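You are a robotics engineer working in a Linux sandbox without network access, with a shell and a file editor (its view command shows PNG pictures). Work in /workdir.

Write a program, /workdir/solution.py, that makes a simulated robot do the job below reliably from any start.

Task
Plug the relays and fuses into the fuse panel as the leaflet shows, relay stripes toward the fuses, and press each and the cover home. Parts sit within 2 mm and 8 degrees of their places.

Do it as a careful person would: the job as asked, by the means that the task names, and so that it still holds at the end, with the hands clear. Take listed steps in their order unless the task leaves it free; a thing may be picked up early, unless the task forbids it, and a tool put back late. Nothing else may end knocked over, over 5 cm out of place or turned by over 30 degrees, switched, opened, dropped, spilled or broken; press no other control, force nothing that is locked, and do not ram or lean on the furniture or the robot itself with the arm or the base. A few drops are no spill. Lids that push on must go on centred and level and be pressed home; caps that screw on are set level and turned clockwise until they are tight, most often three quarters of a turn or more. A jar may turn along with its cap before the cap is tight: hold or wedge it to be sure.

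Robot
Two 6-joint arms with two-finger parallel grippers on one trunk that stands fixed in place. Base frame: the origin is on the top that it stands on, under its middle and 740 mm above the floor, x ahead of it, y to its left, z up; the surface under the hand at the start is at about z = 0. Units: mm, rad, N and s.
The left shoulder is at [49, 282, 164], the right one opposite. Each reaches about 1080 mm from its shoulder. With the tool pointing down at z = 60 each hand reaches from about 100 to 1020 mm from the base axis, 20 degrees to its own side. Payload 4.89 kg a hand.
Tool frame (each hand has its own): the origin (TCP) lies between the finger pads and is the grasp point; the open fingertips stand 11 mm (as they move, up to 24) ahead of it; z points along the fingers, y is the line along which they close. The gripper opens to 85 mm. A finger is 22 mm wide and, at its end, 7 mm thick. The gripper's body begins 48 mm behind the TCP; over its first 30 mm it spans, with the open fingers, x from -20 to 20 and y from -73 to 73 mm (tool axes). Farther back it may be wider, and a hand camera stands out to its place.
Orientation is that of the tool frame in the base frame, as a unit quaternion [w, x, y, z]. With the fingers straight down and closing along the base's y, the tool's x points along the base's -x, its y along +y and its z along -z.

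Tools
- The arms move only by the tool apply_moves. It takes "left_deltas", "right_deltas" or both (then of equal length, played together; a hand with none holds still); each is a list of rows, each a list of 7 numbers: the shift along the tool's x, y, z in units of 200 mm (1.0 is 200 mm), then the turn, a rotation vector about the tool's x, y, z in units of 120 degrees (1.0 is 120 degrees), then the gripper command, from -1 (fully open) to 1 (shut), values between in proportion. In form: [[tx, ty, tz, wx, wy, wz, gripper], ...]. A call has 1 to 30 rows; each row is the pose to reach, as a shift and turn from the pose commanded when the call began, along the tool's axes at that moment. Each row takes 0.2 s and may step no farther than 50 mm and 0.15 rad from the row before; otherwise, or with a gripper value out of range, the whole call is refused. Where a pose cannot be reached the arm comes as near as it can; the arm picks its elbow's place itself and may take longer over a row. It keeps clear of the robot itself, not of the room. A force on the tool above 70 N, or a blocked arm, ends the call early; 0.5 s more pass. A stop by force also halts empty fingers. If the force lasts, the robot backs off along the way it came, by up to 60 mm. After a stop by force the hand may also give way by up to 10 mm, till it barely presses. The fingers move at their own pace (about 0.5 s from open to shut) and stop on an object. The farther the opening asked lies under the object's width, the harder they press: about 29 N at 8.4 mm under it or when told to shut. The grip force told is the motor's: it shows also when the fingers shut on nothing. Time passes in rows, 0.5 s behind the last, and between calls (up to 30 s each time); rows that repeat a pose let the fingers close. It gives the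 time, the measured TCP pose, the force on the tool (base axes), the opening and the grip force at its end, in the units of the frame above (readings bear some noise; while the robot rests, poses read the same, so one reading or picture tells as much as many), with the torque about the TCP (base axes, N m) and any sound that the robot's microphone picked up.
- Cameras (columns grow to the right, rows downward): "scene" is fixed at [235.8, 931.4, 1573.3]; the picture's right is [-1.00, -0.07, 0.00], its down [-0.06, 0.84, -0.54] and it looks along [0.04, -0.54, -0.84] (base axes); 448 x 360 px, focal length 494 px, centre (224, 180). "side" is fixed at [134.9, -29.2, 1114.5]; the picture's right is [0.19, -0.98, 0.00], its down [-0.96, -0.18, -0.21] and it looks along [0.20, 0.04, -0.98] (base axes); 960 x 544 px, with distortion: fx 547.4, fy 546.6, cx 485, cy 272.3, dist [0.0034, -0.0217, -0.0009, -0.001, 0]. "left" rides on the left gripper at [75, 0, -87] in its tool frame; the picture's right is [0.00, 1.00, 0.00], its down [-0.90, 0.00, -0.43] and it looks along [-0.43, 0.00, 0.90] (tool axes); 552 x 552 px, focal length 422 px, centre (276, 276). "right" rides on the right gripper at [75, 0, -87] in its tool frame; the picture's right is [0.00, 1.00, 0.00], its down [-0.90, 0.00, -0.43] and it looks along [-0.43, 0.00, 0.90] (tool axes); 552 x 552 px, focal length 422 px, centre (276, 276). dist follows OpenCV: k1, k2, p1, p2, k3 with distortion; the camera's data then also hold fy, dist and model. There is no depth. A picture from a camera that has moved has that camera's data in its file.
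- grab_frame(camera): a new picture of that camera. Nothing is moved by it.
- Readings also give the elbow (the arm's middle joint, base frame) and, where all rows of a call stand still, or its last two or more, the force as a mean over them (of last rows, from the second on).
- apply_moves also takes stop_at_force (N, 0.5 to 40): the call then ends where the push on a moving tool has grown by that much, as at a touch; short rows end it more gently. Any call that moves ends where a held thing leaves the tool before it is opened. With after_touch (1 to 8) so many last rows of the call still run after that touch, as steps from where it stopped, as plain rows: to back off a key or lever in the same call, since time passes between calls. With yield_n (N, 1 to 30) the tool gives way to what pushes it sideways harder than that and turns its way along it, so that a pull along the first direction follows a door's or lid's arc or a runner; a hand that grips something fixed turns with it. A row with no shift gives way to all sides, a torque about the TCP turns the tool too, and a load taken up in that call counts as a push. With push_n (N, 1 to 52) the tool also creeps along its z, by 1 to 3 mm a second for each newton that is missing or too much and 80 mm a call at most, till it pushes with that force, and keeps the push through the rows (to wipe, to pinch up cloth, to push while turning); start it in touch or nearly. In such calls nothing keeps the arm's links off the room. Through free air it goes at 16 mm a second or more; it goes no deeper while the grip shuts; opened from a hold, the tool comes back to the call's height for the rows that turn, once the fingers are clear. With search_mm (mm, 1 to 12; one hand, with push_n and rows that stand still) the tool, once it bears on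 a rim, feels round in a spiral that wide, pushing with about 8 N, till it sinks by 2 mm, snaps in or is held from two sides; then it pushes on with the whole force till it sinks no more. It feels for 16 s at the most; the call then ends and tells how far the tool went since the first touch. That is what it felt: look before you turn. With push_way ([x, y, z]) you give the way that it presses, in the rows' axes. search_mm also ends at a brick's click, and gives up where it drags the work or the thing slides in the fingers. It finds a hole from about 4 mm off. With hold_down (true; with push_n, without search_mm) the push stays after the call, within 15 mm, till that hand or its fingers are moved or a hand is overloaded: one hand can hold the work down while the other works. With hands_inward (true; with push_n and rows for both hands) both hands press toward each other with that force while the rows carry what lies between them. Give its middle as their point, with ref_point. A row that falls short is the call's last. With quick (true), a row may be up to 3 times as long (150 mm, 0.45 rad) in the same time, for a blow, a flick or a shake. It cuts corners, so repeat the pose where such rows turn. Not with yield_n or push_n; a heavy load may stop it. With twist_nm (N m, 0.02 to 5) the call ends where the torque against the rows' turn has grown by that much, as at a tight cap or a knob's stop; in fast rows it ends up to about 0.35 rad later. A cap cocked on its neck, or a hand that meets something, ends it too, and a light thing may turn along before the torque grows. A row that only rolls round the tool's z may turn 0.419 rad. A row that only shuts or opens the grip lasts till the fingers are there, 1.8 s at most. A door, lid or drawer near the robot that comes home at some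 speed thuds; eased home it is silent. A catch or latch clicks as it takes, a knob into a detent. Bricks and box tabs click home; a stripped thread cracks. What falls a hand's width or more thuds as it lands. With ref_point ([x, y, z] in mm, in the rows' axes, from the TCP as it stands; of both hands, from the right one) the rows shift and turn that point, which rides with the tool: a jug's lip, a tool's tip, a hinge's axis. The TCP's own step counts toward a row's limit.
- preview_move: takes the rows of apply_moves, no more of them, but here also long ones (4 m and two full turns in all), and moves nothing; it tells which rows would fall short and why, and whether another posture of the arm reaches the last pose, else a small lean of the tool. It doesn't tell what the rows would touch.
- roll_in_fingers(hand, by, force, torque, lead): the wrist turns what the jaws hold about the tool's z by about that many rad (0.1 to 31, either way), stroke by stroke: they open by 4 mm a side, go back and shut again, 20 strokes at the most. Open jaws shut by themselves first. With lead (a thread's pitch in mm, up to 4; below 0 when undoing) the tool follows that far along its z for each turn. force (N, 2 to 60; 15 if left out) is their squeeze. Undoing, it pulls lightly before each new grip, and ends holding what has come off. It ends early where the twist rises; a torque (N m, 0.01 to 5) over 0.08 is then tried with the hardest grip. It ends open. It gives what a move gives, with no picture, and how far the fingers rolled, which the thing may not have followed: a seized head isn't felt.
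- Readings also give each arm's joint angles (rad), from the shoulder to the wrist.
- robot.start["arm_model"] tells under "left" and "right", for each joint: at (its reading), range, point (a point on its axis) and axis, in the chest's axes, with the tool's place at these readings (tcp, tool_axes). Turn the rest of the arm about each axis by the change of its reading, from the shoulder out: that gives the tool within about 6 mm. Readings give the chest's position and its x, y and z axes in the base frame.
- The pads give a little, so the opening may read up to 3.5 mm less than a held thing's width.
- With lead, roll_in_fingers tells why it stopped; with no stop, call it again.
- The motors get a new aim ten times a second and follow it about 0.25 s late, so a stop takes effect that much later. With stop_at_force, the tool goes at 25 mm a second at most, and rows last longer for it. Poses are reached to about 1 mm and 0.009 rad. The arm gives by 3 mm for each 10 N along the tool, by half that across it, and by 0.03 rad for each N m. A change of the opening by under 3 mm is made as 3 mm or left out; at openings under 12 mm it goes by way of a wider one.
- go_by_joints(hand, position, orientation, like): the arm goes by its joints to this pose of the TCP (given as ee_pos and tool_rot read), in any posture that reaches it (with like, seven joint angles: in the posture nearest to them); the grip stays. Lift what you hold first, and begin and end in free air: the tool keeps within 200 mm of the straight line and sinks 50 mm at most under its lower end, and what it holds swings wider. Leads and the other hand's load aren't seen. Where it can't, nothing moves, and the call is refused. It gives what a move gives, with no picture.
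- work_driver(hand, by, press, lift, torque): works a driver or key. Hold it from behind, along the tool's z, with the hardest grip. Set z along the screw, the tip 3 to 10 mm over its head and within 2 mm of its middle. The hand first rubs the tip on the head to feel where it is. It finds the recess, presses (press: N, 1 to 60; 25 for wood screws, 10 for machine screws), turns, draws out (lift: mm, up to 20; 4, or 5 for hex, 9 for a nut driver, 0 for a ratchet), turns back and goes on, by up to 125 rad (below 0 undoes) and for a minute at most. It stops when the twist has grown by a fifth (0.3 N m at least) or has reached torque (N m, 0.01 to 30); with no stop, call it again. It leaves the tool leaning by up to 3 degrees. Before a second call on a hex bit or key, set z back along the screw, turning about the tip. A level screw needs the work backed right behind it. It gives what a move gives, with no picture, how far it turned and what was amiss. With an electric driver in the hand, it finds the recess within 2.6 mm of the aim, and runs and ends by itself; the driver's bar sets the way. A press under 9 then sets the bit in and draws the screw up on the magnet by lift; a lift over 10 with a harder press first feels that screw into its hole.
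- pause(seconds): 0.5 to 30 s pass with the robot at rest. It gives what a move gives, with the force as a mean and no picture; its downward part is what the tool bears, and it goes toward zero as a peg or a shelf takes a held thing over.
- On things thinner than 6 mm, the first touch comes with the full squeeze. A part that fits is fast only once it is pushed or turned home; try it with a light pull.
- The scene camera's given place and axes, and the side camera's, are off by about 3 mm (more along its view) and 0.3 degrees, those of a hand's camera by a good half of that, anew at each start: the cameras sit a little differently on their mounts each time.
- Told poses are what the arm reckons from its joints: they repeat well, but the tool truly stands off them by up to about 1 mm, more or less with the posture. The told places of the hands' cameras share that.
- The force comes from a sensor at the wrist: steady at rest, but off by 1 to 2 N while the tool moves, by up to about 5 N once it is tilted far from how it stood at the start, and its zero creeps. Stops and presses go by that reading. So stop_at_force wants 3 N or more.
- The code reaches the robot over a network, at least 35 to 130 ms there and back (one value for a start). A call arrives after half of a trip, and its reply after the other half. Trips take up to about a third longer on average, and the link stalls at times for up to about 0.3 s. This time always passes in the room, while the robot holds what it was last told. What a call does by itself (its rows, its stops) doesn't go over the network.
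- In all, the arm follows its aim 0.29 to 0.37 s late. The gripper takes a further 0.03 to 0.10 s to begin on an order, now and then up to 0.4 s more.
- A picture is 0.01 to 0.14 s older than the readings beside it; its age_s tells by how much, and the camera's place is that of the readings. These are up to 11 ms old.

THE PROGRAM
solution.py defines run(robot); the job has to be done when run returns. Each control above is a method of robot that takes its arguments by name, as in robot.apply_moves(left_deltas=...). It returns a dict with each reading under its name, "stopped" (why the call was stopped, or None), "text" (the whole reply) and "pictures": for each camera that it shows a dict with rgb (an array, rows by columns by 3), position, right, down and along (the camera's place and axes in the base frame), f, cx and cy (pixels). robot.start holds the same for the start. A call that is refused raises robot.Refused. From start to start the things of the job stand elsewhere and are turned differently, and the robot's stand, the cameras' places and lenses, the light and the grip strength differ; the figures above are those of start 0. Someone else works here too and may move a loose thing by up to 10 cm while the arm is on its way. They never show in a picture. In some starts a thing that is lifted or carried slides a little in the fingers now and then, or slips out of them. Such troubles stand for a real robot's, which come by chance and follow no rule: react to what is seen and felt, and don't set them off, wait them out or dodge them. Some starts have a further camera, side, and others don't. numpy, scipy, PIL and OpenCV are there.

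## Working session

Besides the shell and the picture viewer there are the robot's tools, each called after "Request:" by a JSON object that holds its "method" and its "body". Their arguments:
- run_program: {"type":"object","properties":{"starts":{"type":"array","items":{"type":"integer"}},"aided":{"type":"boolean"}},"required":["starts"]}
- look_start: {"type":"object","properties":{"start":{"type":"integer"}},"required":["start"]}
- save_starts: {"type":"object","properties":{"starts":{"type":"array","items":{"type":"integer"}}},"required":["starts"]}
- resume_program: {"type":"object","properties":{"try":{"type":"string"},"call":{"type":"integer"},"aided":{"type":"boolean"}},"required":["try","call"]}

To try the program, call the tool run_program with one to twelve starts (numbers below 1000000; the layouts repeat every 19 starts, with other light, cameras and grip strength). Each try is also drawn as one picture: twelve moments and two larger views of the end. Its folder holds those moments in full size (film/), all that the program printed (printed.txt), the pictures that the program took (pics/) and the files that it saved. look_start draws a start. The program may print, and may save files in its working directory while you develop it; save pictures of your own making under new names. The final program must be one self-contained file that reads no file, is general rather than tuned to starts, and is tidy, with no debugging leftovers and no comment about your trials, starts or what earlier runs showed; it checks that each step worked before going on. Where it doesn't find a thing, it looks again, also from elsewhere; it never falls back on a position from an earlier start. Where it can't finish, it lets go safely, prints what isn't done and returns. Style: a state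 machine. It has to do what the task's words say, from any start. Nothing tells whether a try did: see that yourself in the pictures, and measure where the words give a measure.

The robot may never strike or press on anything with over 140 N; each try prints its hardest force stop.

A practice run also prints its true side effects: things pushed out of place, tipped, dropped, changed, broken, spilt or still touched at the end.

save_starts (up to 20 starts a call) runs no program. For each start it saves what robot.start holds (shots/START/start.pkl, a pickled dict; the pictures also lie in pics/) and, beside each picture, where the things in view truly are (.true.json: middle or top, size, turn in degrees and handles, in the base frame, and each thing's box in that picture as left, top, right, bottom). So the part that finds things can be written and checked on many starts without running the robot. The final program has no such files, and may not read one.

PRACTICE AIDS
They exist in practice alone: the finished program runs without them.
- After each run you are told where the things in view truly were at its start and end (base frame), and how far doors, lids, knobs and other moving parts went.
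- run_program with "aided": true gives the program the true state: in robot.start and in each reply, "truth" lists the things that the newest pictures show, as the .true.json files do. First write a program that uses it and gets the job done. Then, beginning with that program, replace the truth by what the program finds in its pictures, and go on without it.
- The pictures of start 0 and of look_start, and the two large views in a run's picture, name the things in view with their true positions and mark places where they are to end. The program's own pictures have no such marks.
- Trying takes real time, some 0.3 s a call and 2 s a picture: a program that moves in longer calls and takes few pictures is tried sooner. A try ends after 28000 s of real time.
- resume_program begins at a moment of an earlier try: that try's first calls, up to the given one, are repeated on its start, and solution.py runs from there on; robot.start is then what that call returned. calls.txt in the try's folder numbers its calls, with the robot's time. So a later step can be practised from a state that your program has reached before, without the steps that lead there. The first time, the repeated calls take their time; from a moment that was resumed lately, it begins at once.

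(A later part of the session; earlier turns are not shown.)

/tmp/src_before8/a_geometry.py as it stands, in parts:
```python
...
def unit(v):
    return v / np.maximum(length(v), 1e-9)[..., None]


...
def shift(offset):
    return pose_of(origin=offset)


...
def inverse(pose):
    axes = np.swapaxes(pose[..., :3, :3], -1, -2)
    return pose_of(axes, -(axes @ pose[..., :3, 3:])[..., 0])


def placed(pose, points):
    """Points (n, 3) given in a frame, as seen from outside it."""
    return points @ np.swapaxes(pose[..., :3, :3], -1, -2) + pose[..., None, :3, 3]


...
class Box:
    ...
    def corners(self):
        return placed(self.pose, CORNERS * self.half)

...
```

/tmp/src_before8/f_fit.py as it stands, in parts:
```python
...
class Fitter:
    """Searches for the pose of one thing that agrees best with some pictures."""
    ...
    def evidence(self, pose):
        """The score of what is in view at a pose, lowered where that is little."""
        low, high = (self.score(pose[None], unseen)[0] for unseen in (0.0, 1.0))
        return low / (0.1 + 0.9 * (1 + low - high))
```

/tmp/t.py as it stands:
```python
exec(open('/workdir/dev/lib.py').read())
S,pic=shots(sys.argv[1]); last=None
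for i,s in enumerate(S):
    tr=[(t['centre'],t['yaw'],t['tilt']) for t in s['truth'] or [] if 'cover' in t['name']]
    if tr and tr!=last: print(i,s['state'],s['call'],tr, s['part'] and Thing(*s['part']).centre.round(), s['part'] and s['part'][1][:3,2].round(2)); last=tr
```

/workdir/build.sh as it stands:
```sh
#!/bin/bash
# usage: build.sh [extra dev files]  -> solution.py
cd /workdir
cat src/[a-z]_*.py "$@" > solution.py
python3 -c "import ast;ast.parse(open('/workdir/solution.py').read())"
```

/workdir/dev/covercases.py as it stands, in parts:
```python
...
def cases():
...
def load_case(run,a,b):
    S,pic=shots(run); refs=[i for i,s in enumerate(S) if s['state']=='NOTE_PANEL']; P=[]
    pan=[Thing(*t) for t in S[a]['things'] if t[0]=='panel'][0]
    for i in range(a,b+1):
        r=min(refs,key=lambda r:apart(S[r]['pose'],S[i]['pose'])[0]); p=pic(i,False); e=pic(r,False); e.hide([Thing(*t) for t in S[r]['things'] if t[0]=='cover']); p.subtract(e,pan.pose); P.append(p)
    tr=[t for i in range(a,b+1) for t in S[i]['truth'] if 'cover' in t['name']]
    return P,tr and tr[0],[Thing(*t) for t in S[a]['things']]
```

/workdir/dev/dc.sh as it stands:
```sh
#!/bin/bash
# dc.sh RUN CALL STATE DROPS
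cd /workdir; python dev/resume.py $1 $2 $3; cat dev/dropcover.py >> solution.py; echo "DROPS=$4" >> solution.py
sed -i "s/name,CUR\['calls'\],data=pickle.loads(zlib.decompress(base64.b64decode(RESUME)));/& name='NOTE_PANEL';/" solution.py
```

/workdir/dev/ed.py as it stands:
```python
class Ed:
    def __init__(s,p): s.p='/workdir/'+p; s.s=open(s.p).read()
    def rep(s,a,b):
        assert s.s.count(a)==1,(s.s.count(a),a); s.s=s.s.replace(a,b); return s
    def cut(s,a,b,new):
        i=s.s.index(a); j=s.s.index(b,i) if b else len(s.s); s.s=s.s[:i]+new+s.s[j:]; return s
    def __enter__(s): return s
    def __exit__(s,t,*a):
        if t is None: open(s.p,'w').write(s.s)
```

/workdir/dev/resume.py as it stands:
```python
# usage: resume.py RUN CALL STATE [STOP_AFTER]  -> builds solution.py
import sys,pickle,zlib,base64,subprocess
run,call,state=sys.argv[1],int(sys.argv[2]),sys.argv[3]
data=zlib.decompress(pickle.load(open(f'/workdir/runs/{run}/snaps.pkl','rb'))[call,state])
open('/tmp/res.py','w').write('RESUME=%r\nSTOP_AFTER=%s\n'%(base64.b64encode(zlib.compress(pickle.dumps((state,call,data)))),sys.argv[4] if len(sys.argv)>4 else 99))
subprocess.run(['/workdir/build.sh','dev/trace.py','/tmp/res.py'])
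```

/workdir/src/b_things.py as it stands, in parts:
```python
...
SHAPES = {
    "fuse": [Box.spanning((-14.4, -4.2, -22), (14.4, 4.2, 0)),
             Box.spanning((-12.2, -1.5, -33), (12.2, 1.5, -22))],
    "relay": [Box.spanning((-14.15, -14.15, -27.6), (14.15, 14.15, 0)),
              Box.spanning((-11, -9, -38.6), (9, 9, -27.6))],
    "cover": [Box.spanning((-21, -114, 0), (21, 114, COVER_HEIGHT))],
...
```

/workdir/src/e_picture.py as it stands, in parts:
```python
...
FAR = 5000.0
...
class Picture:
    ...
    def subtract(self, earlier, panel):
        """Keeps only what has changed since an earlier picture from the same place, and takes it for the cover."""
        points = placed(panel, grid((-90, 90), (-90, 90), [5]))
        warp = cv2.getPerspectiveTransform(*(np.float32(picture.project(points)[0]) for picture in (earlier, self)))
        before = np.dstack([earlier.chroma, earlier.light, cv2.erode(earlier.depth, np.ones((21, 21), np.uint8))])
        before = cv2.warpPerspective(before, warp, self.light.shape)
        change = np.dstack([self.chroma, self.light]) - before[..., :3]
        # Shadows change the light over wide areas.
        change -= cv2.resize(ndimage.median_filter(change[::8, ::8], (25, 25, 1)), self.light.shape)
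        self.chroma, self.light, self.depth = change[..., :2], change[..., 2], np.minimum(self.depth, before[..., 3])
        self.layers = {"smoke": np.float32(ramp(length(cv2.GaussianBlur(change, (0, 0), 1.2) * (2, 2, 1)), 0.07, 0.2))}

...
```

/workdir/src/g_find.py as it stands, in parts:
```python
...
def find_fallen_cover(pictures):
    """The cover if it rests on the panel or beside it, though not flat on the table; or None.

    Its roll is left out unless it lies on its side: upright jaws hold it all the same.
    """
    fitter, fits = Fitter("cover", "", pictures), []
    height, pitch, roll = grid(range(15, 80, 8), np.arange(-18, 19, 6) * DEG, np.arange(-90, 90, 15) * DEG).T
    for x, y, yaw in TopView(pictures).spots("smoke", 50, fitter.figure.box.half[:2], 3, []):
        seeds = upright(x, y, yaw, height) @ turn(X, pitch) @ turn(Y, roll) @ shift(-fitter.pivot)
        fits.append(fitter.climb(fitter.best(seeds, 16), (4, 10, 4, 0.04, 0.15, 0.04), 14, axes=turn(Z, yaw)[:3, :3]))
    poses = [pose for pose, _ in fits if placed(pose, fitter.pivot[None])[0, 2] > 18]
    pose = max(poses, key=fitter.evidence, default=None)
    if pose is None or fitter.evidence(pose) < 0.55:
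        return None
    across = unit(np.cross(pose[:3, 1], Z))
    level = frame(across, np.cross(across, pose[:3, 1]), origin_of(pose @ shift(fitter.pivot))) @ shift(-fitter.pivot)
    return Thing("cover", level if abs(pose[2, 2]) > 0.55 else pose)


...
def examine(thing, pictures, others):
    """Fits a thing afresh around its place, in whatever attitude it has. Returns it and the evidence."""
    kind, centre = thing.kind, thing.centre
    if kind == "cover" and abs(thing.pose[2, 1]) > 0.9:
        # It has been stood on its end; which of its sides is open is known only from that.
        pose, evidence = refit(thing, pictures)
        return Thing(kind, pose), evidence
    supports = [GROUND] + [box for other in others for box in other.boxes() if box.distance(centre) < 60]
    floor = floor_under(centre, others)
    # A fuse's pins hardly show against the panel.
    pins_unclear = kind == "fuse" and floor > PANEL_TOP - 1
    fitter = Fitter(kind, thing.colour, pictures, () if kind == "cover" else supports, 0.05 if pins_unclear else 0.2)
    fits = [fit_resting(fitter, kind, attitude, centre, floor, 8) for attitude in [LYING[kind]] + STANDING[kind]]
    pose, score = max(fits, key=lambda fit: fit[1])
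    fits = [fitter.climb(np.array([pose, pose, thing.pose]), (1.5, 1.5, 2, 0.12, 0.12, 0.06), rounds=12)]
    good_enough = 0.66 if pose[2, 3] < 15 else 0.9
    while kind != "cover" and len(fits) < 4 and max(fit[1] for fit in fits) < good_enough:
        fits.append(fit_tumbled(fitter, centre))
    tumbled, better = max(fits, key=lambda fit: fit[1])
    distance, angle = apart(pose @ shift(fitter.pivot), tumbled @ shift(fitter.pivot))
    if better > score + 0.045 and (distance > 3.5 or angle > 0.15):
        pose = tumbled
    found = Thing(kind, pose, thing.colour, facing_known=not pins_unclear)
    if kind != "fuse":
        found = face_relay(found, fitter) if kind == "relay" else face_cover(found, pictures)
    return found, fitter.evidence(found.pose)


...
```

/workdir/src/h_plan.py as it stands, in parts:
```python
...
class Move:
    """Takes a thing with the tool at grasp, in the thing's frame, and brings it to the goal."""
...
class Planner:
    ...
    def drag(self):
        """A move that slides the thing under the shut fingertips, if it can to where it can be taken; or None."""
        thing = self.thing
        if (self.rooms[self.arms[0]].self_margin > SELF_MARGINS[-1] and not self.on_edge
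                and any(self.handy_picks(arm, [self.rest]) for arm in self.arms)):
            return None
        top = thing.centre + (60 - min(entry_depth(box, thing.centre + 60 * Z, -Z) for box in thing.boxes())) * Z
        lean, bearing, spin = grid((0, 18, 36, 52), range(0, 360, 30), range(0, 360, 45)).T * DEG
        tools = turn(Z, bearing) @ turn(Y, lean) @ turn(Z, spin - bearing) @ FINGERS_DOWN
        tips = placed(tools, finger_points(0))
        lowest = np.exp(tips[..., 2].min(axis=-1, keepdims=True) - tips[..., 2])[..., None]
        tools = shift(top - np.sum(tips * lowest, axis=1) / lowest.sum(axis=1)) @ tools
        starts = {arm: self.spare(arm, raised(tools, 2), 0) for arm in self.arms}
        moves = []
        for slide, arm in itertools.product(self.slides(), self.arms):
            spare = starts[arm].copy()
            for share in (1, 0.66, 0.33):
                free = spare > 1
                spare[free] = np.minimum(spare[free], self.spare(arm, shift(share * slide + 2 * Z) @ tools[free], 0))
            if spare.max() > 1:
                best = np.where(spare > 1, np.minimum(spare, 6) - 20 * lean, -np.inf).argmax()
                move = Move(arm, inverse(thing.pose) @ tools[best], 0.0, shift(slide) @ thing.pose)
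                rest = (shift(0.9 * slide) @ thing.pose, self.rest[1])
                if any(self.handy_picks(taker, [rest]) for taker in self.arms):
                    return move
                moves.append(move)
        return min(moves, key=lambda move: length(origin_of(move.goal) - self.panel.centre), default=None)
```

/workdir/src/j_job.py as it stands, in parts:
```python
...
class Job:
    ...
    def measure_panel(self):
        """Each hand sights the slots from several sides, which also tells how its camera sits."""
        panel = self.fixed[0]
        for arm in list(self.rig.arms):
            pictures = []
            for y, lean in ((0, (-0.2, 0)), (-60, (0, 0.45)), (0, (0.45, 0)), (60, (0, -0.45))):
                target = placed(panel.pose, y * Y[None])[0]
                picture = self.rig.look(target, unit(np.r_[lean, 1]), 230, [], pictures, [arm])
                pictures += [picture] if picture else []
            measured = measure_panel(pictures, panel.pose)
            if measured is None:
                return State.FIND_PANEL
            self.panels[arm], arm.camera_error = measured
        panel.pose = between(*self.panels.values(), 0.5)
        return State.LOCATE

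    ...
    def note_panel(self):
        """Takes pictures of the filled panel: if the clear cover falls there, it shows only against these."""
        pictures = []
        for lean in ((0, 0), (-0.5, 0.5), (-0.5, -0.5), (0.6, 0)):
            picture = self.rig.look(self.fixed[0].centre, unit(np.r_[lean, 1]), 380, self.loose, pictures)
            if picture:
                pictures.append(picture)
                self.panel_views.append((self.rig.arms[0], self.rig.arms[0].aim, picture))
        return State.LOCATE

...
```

```bash
cd /workdir; R=$(ls runs | tail -1); OMP_NUM_THREADS=1 python /tmp/t.py $R; cut -c1-150 runs/$R/log.txt | grep -vE "preview|^(APPROACH|CARRY|PLAN|PICK)|stock" | head -90
```

```text
0 NOTE_PANEL 867 [([528.0, 174.0, 14.0], -79.0, 0)] None None
7 SURVEY 909 [([239.0, 125.0, 14.0], -84.0, 0)] [282. 130.  14.] [0. 0. 1.]
12 SURVEY 924 [([239.0, 125.0, 14.0], -84.0, 0), ([255.0, -760.0, 6.0], -110.0, 0)] [282. 130.  14.] [0. 0. 1.]
13 SURVEY 927 [([239.0, 125.0, 14.0], -84.0, 0)] [282. 130.  14.] [0. 0. 1.]
28 SURVEY 996 [([220.0, 131.0, 14.0], -87.0, 0)] [280. 141.  14.] [0. 0. 1.]
40 SURVEY 1034 [([220.0, 131.0, 14.0], -87.0, 0), ([255.0, -760.0, 6.0], -110.0, 0)] [280. 141.  14.] [0. 0. 1.]
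41 SURVEY 1037 [([220.0, 131.0, 14.0], -87.0, 0)] [280. 141.  14.] [0. 0. 1.]
69 SURVEY 1160 [([462.0, 130.0, 21.0], -89.0, 90)] [434. 131.  14.] [0. 0. 1.]
81 SURVEY 1199 [([462.0, 130.0, 21.0], -89.0, 90), ([255.0, -760.0, 6.0], -110.0, 0)] [434. 131.  14.] [0. 0. 1.]
83 SEEK_COVER 1208 [([462.0, 130.0, 21.0], -89.0, 90)] None None
92 LOCATE 1253 [([473.0, 144.0, 21.0], -89.0, 90)] [473. 145.  21.] [1.   0.03 0.  ]
95 LOCATE 1268 [([479.0, 160.0, 21.0], -89.0, 90)] [479. 159.  21.] [-1.   -0.03  0.  ]
98 LOCATE 1283 [([464.0, 147.0, 21.0], -90.0, 90)] [465. 146.  21.] [1.   0.03 0.  ]
101 LOCATE 1298 [([478.0, 135.0, 21.0], -91.0, 90)] [476. 132.  21.] [1. 0. 0.]
104 LOCATE 1314 [([463.0, 148.0, 21.0], -91.0, 90)] [464. 146.  21.] [-1.    0.01  0.  ]
107 LOCATE 1329 [([475.0, 116.0, 21.0], -91.0, 90)] [473. 116.  21.] [-1.    0.01  0.  ]
110 LOCATE 1344 [([460.0, 128.0, 21.0], -89.0, 90)] [462. 128.  21.] [ 1.   -0.01  0.  ]
113 LOCATE 1359 [([474.0, 140.0, 21.0], -89.0, 90)] [473. 138.  21.] [-1.   -0.02  0.  ]
116 LOCATE 1374 [([481.0, 158.0, 21.0], -89.0, 90)] [480. 154.  21.] [1.   0.02 0.  ]
119 LOCATE 1390 [([466.0, 146.0, 21.0], -90.0, 90)] [467. 146.  21.] [-1.   -0.02  0.  ]
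125 LOCATE 1415 [([479.0, 134.0, 21.0], -90.0, 90)] [479. 132.  21.] [1.   0.01 0.  ]
128 LOCATE 1431 [([465.0, 146.0, 21.0], -90.0, 90)] [465. 141.  21.] [-1.  0.  0.]
131 LOCATE 1447 [([477.0, 114.0, 21.0], -90.0, 90)] [476. 122.  21.] [-1. -0.  0.]
134 LOCATE 1461 [([463.0, 127.0, 21.0], -90.0, 90)] [464. 123.  21.] [-1. -0.  0.]
137 LOCATE 1477 [([480.0, 137.0, 21.0], -89.0, 90)] [478. 134.  21.] [-1.   -0.02  0.  ]
140 LOCATE 1492 [([465.0, 126.0, 21.0], -88.0, 90)] [466. 134.  21.] [-1.   -0.03  0.  ]
143 LOCATE 1506 [([482.0, 135.0, 21.0], -89.0, 90)] [480. 132.  21.] [-1.   -0.04  0.  ]
146 LOCATE 1520 [([467.0, 148.0, 21.0], -89.0, 90)] [469. 145.  21.] [-1.   -0.03  0.  ]
149 LOCATE 1535 [([482.0, 135.0, 21.0], -89.0, 90)] [480. 134.  21.] [1.   0.03 0.  ]
152 LOCATE 1550 [([467.0, 148.0, 21.0], -88.0, 90)] [468. 144.  21.] [1.   0.03 0.  ]
155 LOCATE 1566 [([482.0, 136.0, 21.0], -87.0, 90)] [480. 135.  21.] [-1.   -0.04  0.  ]
158 LOCATE 1581 [([468.0, 148.0, 21.0], -87.0, 90)] [469. 144.  21.] [-1.   -0.06  0.  ]
161 LOCATE 1596 [([483.0, 160.0, 21.0], -86.0, 90)] [482. 156.  21.] [1.   0.06 0.  ]
164 LOCATE 1612 [([469.0, 148.0, 21.0], -85.0, 90)] [469. 146.  21.] [1.   0.08 0.  ]
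167 LOCATE 1628 [([484.0, 136.0, 21.0], -85.0, 90)] [481. 143.  21.] [1.  0.1 0. ]
170 LOCATE 1642 [([496.0, 150.0, 21.0], -85.0, 90)] [495. 147.  21.] [-1.   -0.09  0.  ]
NOTE_PANEL 13  #864 t0 r0
LOCATE 13 ('cover', '') #880 t1755 r11
    examine pic 4 [526.9 175.1  14. ] z [ 0.  0. 10.] ev 0.68 False
    examine pic 5 [526.8 174.8  14. ] z [ 0.  0. 10.] ev 0.64 True
    move right plug lean 0 open 58.0 merit 2.34 to [339.5 139.4  26. ]
    refit pic 6 [ 1. -1.  0.] 0.1deg ev 0.54
    drop at [214.9 129.4  84. ]
SURVEY 13  #906 t1807 r37
SEEK_COVER 13  #953 t1878 r67
    fallen cover pics 21 24 None [([239.0, 125.0, 14.0], -84.0, 0)]
LOCATE 13 ('cover', '') #969 t1914 r80
    examine pic 25 [238.4 124.9  14. ] z [ 0.  0. 10.] ev 0.74 False
    examine pic 26 [238.5 124.4  14. ] z [ 0.  0. 10.] ev 0.67 True
    move left plug lean 0 open 58.0 merit 2.26 to [340.7 140.7  26. ]
    refit pic 27 [1.5 0.3 0. ] 0.4deg ev 0.60
    drop at [215.2 129.8  84.6]
SURVEY 13  #993 t1965 r98
SEEK_COVER 13  #1037 t2017 r120
    fallen cover pics 42 45 (array([529.3, 176.4,  20.8]), array([ 0., -0., 10.]), 100) [([220.0, 131.0, 14.0], -87.0, 0)]
    move right fetch lean 0 open 58.0 merit 1.00 to [510. 180.   0.]
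    refit pic 46 [ 3.5 -5.1  0. ] 0.8deg ev 0.09
LOCATE 13 ('cover', '') #1066 t2087 r146
    examine pic 47 [633.4 201.7  21. ] z [-3. 10.  0.] ev 0.21 False
SURVEY 13  #1069 t2090 r148
SEEK_COVER 13  #1117 t2165 r176
    fallen cover pics 62 65 None [([220.0, 131.0, 14.0], -87.0, 0)]
LOCATE 13 ('cover', '') #1133 t2199 r188
    examine pic 66 [219.9 135.8  14. ] z [ 0.  0. 10.] ev 0.64 False
    examine pic 67 [220.2 132.2  14. ] z [ 0.  0. 10.] ev 0.64 True
    move left plug lean 0 open 58.0 merit 2.26 to [340.7 140.7  26. ]
    refit pic 68 [0.5 0.9 0. ] 0.0deg ev 0.62
    go FAILED left [521.7 129.9  96.5] at [220.4 132.7  64.5]
    drop at [500.2 130.7  85.2]
SURVEY 13  #1157 t2246 r206
SEEK_COVER 13  #1202 t2308 r230
    fallen cover pics 83 86 (array([529.6, 175.7,  22.3]), array([-0.,  0., 10.]), 100) [([462.0, 130.0, 21.0], -89.0, 90)]
    move right fetch lean 0 open 58.0 merit 1.00 to [510. 180.   0.]
    refit pic 87 [-0.6  3.3  0. ] 0.1deg ev 0.08
LOCATE 13 ('cover', '') #1230 t2371 r253
    examine pic 88 [637.2 150.5  14. ] z [ 0.  0. 10.] ev 0.20 False
LOCATE 13 ('cover', '') #1235 t2378 r255
    examine pic 89 [461.4 131.7  21. ] z [-10.  -0.   0.] ev 0.66 True
    examine pic 90 [461.6 131.1  21. ] z [10.  0.  0.] ev 0.61 True
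    move right drag lean 0 open 0.0 merit 0.00 to [460.4 146.   21. ]
    refit pic 91 [ 0.4 -0.   0. ] 1.1deg ev 0.44
DRAG 13  #1246 t2409 r275
      #1248 r [461.5 130.9  64.8] F [1.3 0.6 1.4] gap 0.0 3.5 stop 
      #1249 r [474.2 145.9  64.4] F [-0.9 -2.   5.8] gap 0.0 5  
LOCATE 13 ('cover', '') #1250 t2417 r278
    examine pic 92 [473.  141.8  21. ] z [-10.  -0.   0.] ev 0.75 True
    examine pic 93 [472.9 141.5  21. ] z [-10.  -0.   0.] ev 0.77 True
    move right drag lean 0 open 0.0 merit 0.00 to [493.8 160.7  21. ]
    refit pic 94 [-0.2  0.2  0. ] 0.1deg ev 0.46
DRAG 13  #1261 t2444 r297
      #1263 r [472.7 141.4  64.6] F [0.2 0.1 1.2] gap 0.0 3.5 stop 
      #1264 r [479.5 160.2  64.3] F [-0.4 -3.   6.9] gap 0.0 5  
LOCATE 13 ('cover', '') #1265 t2452 r299
    examine pic 95 [478.3 157.5  21. ] z [10.  0.  0.] ev 0.75 True
    examine pic 96 [478.1 157.2  21. ] z [10.  0.  0.] ev 0.76 True
    move right drag lean 0 open 0.0 merit 0.00 to [448.8 143.9  21. ]
    refit pic 97 [-0.5 -1.   0. ] 0.3deg ev 0.46
DRAG 13  #1276 t2479 r316
      #1278 r [478.5 157.4  64.7] F [0.9 0.8 0.1] gap 0.0 3.5 stop 
      #1279 r [463.6 145.1  64.4] F [2.8 2.1 4.6] gap 0.0 5  
LOCATE 13 ('cover', '') #1280 t2487 r319
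    examine pic 98 [466.3 145.1  19.3] z [10.  0.  1.] ev 0.78 False
    examine pic 99 [463.1 144.2  21. ] z [10.  0.  0.] ev 0.74 True
    move right drag lean 0 open 0.0 merit 0.00 to [464.5 131.3  21. ]
    refit pic 100 [-0.5 -3.8  0. ] 0.2deg ev 0.45
DRAG 13  #1291 t2516 r338
      #1293 r [463.4 144.3  64.3] F [0.  0.6 0.3] gap 0.0 3.5 stop 
      #1294 r [478.1 132.   64.7] F [-0.6  2.6  3.7] gap 0.0 5  
LOCATE 13 ('cover', '') #1295 t2524 r341
    examine pic 101 [477.6 143.1  21. ] z [10. -0.  0.] ev 0.74 False
    examine pic 102 [477.6 134.9  21. ] z [-10.   0.   0.] ev 0.70 True
    move right drag lean 0 open 0.0 merit 0.00 to [476.3 147.6  21. ]
    refit pic 103 [-0.6 -3.   0. ] 0.2deg ev 0.47
DRAG 13  #1307 t2554 r358
      #1309 r [477.7 134.1  64.5] F [1.2 0.5 0.7] gap 0.0 3.5 stop 
      #1310 r [463.  147.2  64.4] F [ 2.9 -0.3  3.6] gap 0.0 5  
LOCATE 13 ('cover', '') #1311 t2562 r361
    examine pic 104 [462.4 145.7  21. ] z [10. -0.  0.] ev 0.73 True
    examine pic 105 [462.3 145.6  21. ] z [-10.   0.   0.] ev 0.74 True
    move right drag lean 0 open 0.0 merit 0.00 to [488.3 112.5  21. ]
    refit pic 106 [-0.  -0.6  0. ] 0.3deg ev 0.46
DRAG 13  #1322 t2590 r379
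      #1324 r [462.4 145.4  64.6] F [ 0.  -0.1  0.4] gap 0.0 3.5 stop 
      #1325 r [474.7 113.1  64.7] F [-0.8  2.6  3.5] gap 0.0 5  
LOCATE 13 ('cover', '') #1326 t2599 r382
    examine pic 107 [475.1 114.9  21. ] z [10. -0.  0.] ev 0.73 True
```

```bash
cd /workdir; python3 - <<'EOF'
exec(open('dev/ed.py').read())
with Ed('src/e_picture.py') as e:
    e.rep('''        before = np.dstack([earlier.chroma, earlier.light, cv2.erode(earlier.depth, np.ones((21, 21), np.uint8))])
''','''        free = cv2.erode(np.float32(FAR * (earlier.depth == FAR)), np.ones((15, 15), np.uint8))
        before = np.dstack([earlier.chroma, earlier.light, free])
''')
with Ed('src/j_job.py') as e:
    e.rep('''        pictures = []
        for lean in ((0, 0), (-0.5, 0.5)''','''        pictures, covers = [], [thing for thing in self.loose if thing.kind == "cover"]
        for lean in ((0, 0), (-0.5, 0.5)''')
    e.rep("380, self.loose, pictures)","380, covers, pictures)")
with Ed('src/h_plan.py') as e:
    e.rep('''                move = Move(arm, inverse(thing.pose) @ tools[best], 0.0, shift(slide) @ thing.pose)
''','''                # A cover on its side tips only when it is pressed at its leading edge.
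                lead = shift(17 * unit(slide) * (self.on_edge and self.kind == "cover"))
                move = Move(arm, inverse(thing.pose) @ lead @ tools[best], 0.0, shift(slide) @ thing.pose)
''')
EOF
cat > dev/evalcover.py <<'EOF'
exec(open('/workdir/dev/covercases.py').read())
for c in cases()[int(sys.argv[1])::2]:
    try: P,tr,th=load_case(*c)
    except ValueError: continue
    t=find_fallen_cover(P)
    print(c,tr and (tr['centre'],tr['yaw'],tr['tilt']),'| miss',t and tr and ((t.centre-tr['centre']).round(),'ev %.2f'%Fitter('cover','',P).evidence(t.pose)),flush=True)
EOF
export OMP_NUM_THREADS=1; (python dev/evalcover.py 0 > /tmp/ud0.txt & python dev/evalcover.py 1 > /tmp/ud1.txt; wait); cat /tmp/ud0.txt /tmp/ud1.txt | sort | cut -c1-130; grep -n "^LOCATE" runs/034_start222/log.txt | sed -n 6,8p
```

```text
('027_start219', 21, 24) ([400.0, 45.0, 52.0], -3.0, 26) | miss (array([ 1., -0., -1.]), 'ev 0.49')
('027_start219', 44, 47) ([408.0, 38.0, 47.0], -4.0, 16) | miss (array([ 0.,  0., -2.]), 'ev 0.61')
('028_start222', 109, 112) ([340.0, 140.0, 41.0], -90.0, 0) | miss (array([ 1.,  1., -0.]), 'ev 0.70')
('028_start222', 129, 132) ([340.0, 140.0, 41.0], -91.0, 0) | miss (array([ 1.,  1., -0.]), 'ev 0.70')
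('028_start222', 151, 154) ([339.0, 147.0, 43.0], -90.0, 1) | miss (array([ 1.,  0., -1.]), 'ev 0.69')
('028_start222', 21, 24) ([340.0, 140.0, 41.0], -90.0, 0) | miss (array([ 1.,  0., -1.]), 'ev 0.69')
('028_start222', 43, 46) ([338.0, 138.0, 43.0], -90.0, 1) | miss (array([ 1.,  0., -1.]), 'ev 0.66')
('028_start222', 65, 68) ([342.0, 136.0, 43.0], -90.0, 1) | miss (array([ 0.,  1., -1.]), 'ev 0.68')
('028_start222', 87, 90) ([341.0, 142.0, 43.0], -90.0, 1) | miss (array([ 1.,  1., -0.]), 'ev 0.70')
('029_start222', 21, 24) ([363.0, 141.0, 49.0], -90.0, 34) | miss (array([ 0., -1.,  1.]), 'ev 0.47')
('029_start222', 41, 44) ([337.0, 128.0, 40.0], -90.0, 0) | miss (array([ 0.,  0., -1.]), 'ev 0.67')
('029_start222', 61, 64) ([337.0, 132.0, 40.0], -90.0, 0) | miss (array([ 0.,  0., -2.]), 'ev 0.68')
('030_start222', 21, 24) ([362.0, 139.0, 49.0], -90.0, 34) | miss (array([0., 0., 1.]), 'ev 0.48')
('030_start222', 42, 45) ([337.0, 140.0, 41.0], -90.0, 0) | miss (array([ 1.,  0., -0.]), 'ev 0.70')
('030_start222', 64, 67) ([372.0, 140.0, 47.0], -90.0, 90) | miss (array([ 2., -0., -1.]), 'ev 0.65')
('030_start222', 84, 87) ([369.0, 139.0, 47.0], -90.0, 90) | miss (array([ 1.,  1., -0.]), 'ev 0.62')
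('031_start222', 21, 24) ([406.0, 154.0, 54.0], -89.0, 7) | miss (array([-0.,  0., -0.]), 'ev 0.67')
('031_start222', 43, 46) ([337.0, 158.0, 62.0], -99.0, 0) | miss (array([ 1., -0., -1.]), 'ev 0.65')
('032_start222', 21, 24) ([212.0, 157.0, 14.0], -96.0, 180) | miss None
('032_start222', 42, 45) ([466.0, 101.0, 14.0], 88.0, 180) | miss None
('034_start222', 21, 24) ([239.0, 125.0, 14.0], -84.0, 0) | miss None
('034_start222', 42, 45) ([220.0, 131.0, 14.0], -87.0, 0) | miss None
('034_start222', 83, 86) ([462.0, 130.0, 21.0], -89.0, 90) | miss None
63:LOCATE 13 ('cover', '') #1235 t2378 r255
73:LOCATE 13 ('cover', '') #1250 t2417 r278
83:LOCATE 13 ('cover', '') #1265 t2452 r299
```

```bash
cd /workdir; sed -i 's/fitter.evidence(pose) < 0.55:/fitter.evidence(pose) < 0.5:/' src/g_find.py; python dev/resume.py 034_start222 1235 LOCATE
```

```text
(no output)
```

Request:
{"method": "resume_program", "body": {"try": "034_start222", "call": 1235, "aided": true}}

```text
start 222: the program ran to its end; ended at 2566 s after 118 calls; force stops 0; side effects: none; picture: runs/035_start222/film.png
truly, at the start (base frame, mm): black relay middle [241.0, 229.0, 14.0], turned -177.0 degrees; blue relay middle [428.0, 575.0, 14.0], turned 121.0 degrees; black relay middle [271.0, 366.0, 14.0], turned 36.0 degrees; white relay middle [471.0, 358.0, 29.0], turned 141.0 degrees; blue relay middle [259.0, 146.0, 14.0], turned -94.0 degrees; green fuse middle [215.0, -15.0, 4.0], turned 98.0 degrees; yellow fuse middle [483.0, -196.0, 4.0], turned 2.0 degrees; red fuse middle [212.0, 90.0, 4.0], turned 72.0 degrees; green fuse middle [314.0, -20.0, 4.0], turned -175.0 degrees; orange fuse middle [515.0, -21.0, 4.0], turned 138.0 degrees; blue fuse middle [477.0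, -144.0, 4.0], turned -55.0 degrees; yellow fuse middle [456.0, 83.0, 4.0], turned 160.0 degrees; orange fuse middle [449.0, -264.0, 4.0], turned 51.0 degrees; fuse cover middle [528.0, 174.0, 14.0], turned -79.0 degrees; relay block middle [473.0, 421.0, 11.0], turned -118.0 degrees; fuse block middle [370.0, -135.0, 11.0], turned -90.0 degrees
truly, at the end (base frame, mm): black relay middle [404.0, 140.0, 34.0], turned -89.0 degrees; blue relay middle [404.0, 188.0, 34.0], turned -90.0 degrees; black relay middle [404.0, 236.0, 34.0], turned -90.0 degrees; white relay middle [404.0, 92.0, 34.0], turned -89.0 degrees; blue relay middle [404.0, 44.0, 34.0], turned -90.0 degrees; green fuse middle [340.0, 234.0, 31.0], turned -90.0 degrees; yellow fuse middle [340.0, 72.0, 31.0], turned 90.0 degrees; red fuse middle [340.0, 180.0, 31.0], turned -90.0 degrees; green fuse middle [340.0, 153.0, 31.0], turned -90.0 degrees; orange fuse middle [340.0, 45.0, 31.0], turned -90.0 degrees; blue fuse middle [340.0, 99.0, 31.0], turned -90.0 degrees; yellow fuse middle [340.0, 207.0, 31.0], turned -90.0 degrees; orange fuse middle [340.0, 126.0, 31.0], turned -90.0 degrees; fuse cover middle [340.0, 140.0, 40.0], turned -90.0 degrees
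All parts and the cover are pressed home.
lSlFFlip  t2566 r222
```

```bash
cd /workdir; R=$(ls runs | tail -1); OMP_NUM_THREADS=1 python /tmp/t.py $R | head -12; cut -c1-150 runs/$R/log.txt | grep -vE "preview|^(APPROACH|CARRY|PLAN|PICK)|stock" | head -50
```

```text
0 LOCATE 1242 [([231.0, 129.0, 14.0], -77.0, 0)] [455. 140.  14.] [0. 0. 1.]
7 SURVEY 1264 [([231.0, 129.0, 14.0], -77.0, 0), ([255.0, -760.0, 6.0], -110.0, 0)] [455. 140.  14.] [0. 0. 1.]
8 SURVEY 1267 [([231.0, 129.0, 14.0], -77.0, 0)] [455. 140.  14.] [0. 0. 1.]
19 LOCATE 1317 [([232.0, 128.0, 14.0], -79.0, 0)] [234. 130.  11.] [-0.14 -0.03  0.99]
LOCATE 13 ('cover', '') #1235 t0 r146
    examine pic 0 [405.4  46.9  14. ] z [ 0.  0. 10.] ev 0.25 False
    examine pic 1 [405.7  48.   14. ] z [ 0.  0. 10.] ev 0.19 False
SURVEY 13  #1245 t2389 r153
LOCATE 13 ('cover', '') #1291 t2456 r181
    examine pic 16 [232.  130.1  14. ] z [ 0.  0. 10.] ev 0.73 False
    examine pic 17 [234.3 129.7  11.1] z [-1. -0. 10.] ev 0.73 True
    move left fetch lean 8 open 58.0 merit 0.89 to [240. 120.   0.]
    refit pic 18 [-0.6  0.5  0. ] 0.1deg ev 0.73
SET_DOWN 13  #1307 t2487 r195
      #1308 l [239.9 119.8  42.5] F [ 0.2 -0.2 -0.3] gap 42.4 6 stop 
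SET_DOWN 13  #1311 t2493 r197
      #1312 l [232.4 129.4  41.6] F [ 1.1 -0.1 -0.1] gap 42.4 6 stop 
LOCATE 13 ('cover', '') #1314 t2498 r199
    examine pic 19 [233.  128.3  14. ] z [ 0.  0. 10.] ev 0.78 False
    examine pic 20 [233.  128.5  14. ] z [ 0.  0. 10.] ev 0.71 True
    move left plug lean 0 open 58.0 merit 2.26 to [340.7 140.7  26. ]
    refit pic 21 [0.1 1.4 0. ] 0.3deg ev 0.60
PLUG_IN 13  #1330 t2524 r209
      #1332 l [340.3 140.4  51.6] F [-0.4  0.   1.9] gap 42.0 8 stop off [-0.4 -0.4  0.9]
PRESS 13  #1334 t2532 r211
      #1338 l [340.1 140.1  77.7] F [0.5 0.1 1.6] gap 0.0 28 stop  heard: snap
      #1343 l [340.6  55.   77.6] F [ 0.4 -0.1  1.6] gap 0.0 28 stop 
      #1348 l [340.7 224.5  77.7] F [ 0.  -0.5  2.2] gap 0.0 28 stop 
FINISH 14  #1349 t2557 r219
```

```bash
cd /workdir; python3 - <<'EOF'
exec(open('dev/ed.py').read())
with Ed('src/g_find.py') as e:
    e.rep('''    if better > score + 0.045 and (distance > 3.5 or angle > 0.15):
''','''    sunk = kind == "cover" and placed(tumbled, SHAPES[kind][0].corners())[:, 2].min() < -2.5
    if better > score + 0.045 and (distance > 3.5 or angle > 0.15) and not sunk:
''')
EOF
dev/dc.sh 025_start222 864 LOCATE "[((500,130,85),62,0),((215,130,95),75,0),((215,130,100),80,10),((490,130,100),75,0)]"
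```

```text
(no output)
```

Request:
{"method": "resume_program", "body": {"try": "025_start222", "call": 864, "aided": true}}

```text
start 222: the program ran to its end; ended at 2420 s after 410 calls; force stops 0; side effects: none; picture: runs/036_start222/film.png
truly, at the start (base frame, mm): black relay middle [241.0, 229.0, 14.0], turned -177.0 degrees; blue relay middle [428.0, 575.0, 14.0], turned 121.0 degrees; black relay middle [271.0, 366.0, 14.0], turned 36.0 degrees; white relay middle [471.0, 358.0, 29.0], turned 141.0 degrees; blue relay middle [259.0, 146.0, 14.0], turned -94.0 degrees; green fuse middle [215.0, -15.0, 4.0], turned 98.0 degrees; yellow fuse middle [483.0, -196.0, 4.0], turned 2.0 degrees; red fuse middle [212.0, 90.0, 4.0], turned 72.0 degrees; green fuse middle [314.0, -20.0, 4.0], turned -175.0 degrees; orange fuse middle [515.0, -21.0, 4.0], turned 138.0 degrees; blue fuse middle [477.0, -144.0, 4.0], turned -55.0 degrees; yellow fuse middle [456.0, 83.0, 4.0], turned 160.0 degrees; orange fuse middle [449.0, -264.0, 4.0], turned 51.0 degrees; fuse cover middle [528.0, 174.0, 14.0], turned -79.0 degrees; relay block middle [473.0, 421.0, 11.0], turned -118.0 degrees; fuse block middle [370.0, -135.0, 11.0], turned -90.0 degrees
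truly, at the end (base frame, mm): black relay middle [404.0, 140.0, 34.0], turned -89.0 degrees; blue relay middle [404.0, 188.0, 34.0], turned -90.0 degrees; black relay middle [404.0, 236.0, 34.0], turned -90.0 degrees; white relay middle [404.0, 92.0, 34.0], turned -89.0 degrees; blue relay middle [404.0, 44.0, 34.0], turned -90.0 degrees; green fuse middle [340.0, 234.0, 31.0], turned -90.0 degrees; yellow fuse middle [340.0, 72.0, 31.0], turned 90.0 degrees; red fuse middle [340.0, 180.0, 31.0], turned -90.0 degrees; green fuse middle [340.0, 153.0, 31.0], turned -90.0 degrees; orange fuse middle [340.0, 45.0, 31.0], turned -90.0 degrees; blue fuse middle [340.0, 99.0, 31.0], turned -90.0 degrees; yellow fuse middle [340.0, 207.0, 31.0], turned -90.0 degrees; orange fuse middle [340.0, 126.0, 31.0], turned -90.0 degrees; fuse cover middle [340.0, 140.0, 40.0], turned -90.0 degrees
All parts and the cover are pressed home.
lSKlSKlSKlSKDlip  t2420 r319
```

```bash
cd /workdir; R=$(ls runs | tail -1); OMP_NUM_THREADS=1 python /tmp/t.py $R | grep -v 760| head -24; cut -c1-130 runs/$R/log.txt | grep -E "move|drop|fallen|stop|FAIL" | head -50
```

```text
0 NOTE_PANEL 867 [([528.0, 174.0, 14.0], -79.0, 0)] None None
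7 SURVEY 907 [([489.0, 132.0, 14.0], -91.0, 0)] [434. 129.  14.] [0. 0. 1.]
13 SURVEY 925 [([489.0, 132.0, 14.0], -91.0, 0)] [434. 129.  14.] [0. 0. 1.]
28 SURVEY 991 [([487.0, 131.0, 14.0], -89.0, 0)] [489. 133.  14.] [0. 0. 1.]
41 SURVEY 1032 [([487.0, 131.0, 14.0], -89.0, 0)] [489. 133.  14.] [0. 0. 1.]
49 SURVEY 1078 [([485.0, 131.0, 14.0], -88.0, 0)] [486. 131.  14.] [0. 0. 1.]
62 SURVEY 1119 [([485.0, 131.0, 14.0], -88.0, 0)] [486. 131.  14.] [0. 0. 1.]
70 SURVEY 1165 [([496.0, 131.0, 14.0], -88.0, 0)] [486. 125.  14.] [0. 0. 1.]
83 SURVEY 1207 [([496.0, 131.0, 14.0], -88.0, 0)] [486. 125.  14.] [0. 0. 1.]
    move right plug lean 0 open 58.0 merit 2.34 to [339.5 139.4  26. ]
    go FAILED right [521.5 130.5  96.5] at [526.5 174.7  64.5]
    drop at [499.5 130.   85.4]
    fallen cover pics 21 24 None [([489.0, 132.0, 14.0], -91.0, 0)]
    move left plug lean 0 open 58.0 merit 2.26 to [340.7 140.7  26. ]
    go FAILED left [239.3 129.8 101.5] at [489.6 132.7  65.2]
    go FAILED left [190.7 129.8 101.5] at [489.6 132.7  65.2]
    drop at [489.5 132.9  40. ]
    fallen cover pics 42 45 None [([487.0, 131.0, 14.0], -89.0, 0)]
    move left plug lean 0 open 58.0 merit 2.19 to [340.7 140.7  26. ]
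    go FAILED left [239.  134.  104.3] at [486.7 130.3  64.5]
    go FAILED left [191.1 125.5 104.3] at [486.7 130.3  64.5]
    drop at [486.7 130.5  39.8]
    fallen cover pics 63 66 None [([485.0, 131.0, 14.0], -88.0, 0)]
    move left plug lean 5 open 58.0 merit 2.14 to [340.7 140.7  26. ]
    go FAILED left [514.3 129.4 106.5] at [485.  128.5  65.1]
    go FAILED left [465.7 129.3 106.5] at [485.  128.5  65.1]
    drop at [485.  129.1  39.9]
    fallen cover pics 84 87 (array([491.9, 152.5,  19.3]), array([-10.,  -1.,   2.]), 93) [([496.0, 131.0, 14.0], -88.0, 0)]
    move right drag lean 0 open 0.0 merit 0.00 to [485.8 149.8  16.1]
    move right plug lean 0 open 58.0 merit 2.34 to [339.5 139.4  26. ]
      #1252 r [339.6 138.1  52.1] F [0.4 0.  0.9] gap 42.0 8 stop off [ 0.3 -0.9  1.8]
      #1258 r [339.6 138.1  77. ] F [ 0.2 -0.1  0.8] gap 0.0 28 stop  heard: snap
      #1263 r [340.3  53.4  76.9] F [0.8 0.1 1.9] gap 0.0 28 stop 
      #1268 r [338.6 222.7  76.7] F [0.3 0.  1.3] gap 0.0 28 stop 
```

```bash
cd /workdir; ./build.sh dev/trace.py
```

```text
(no output)
```

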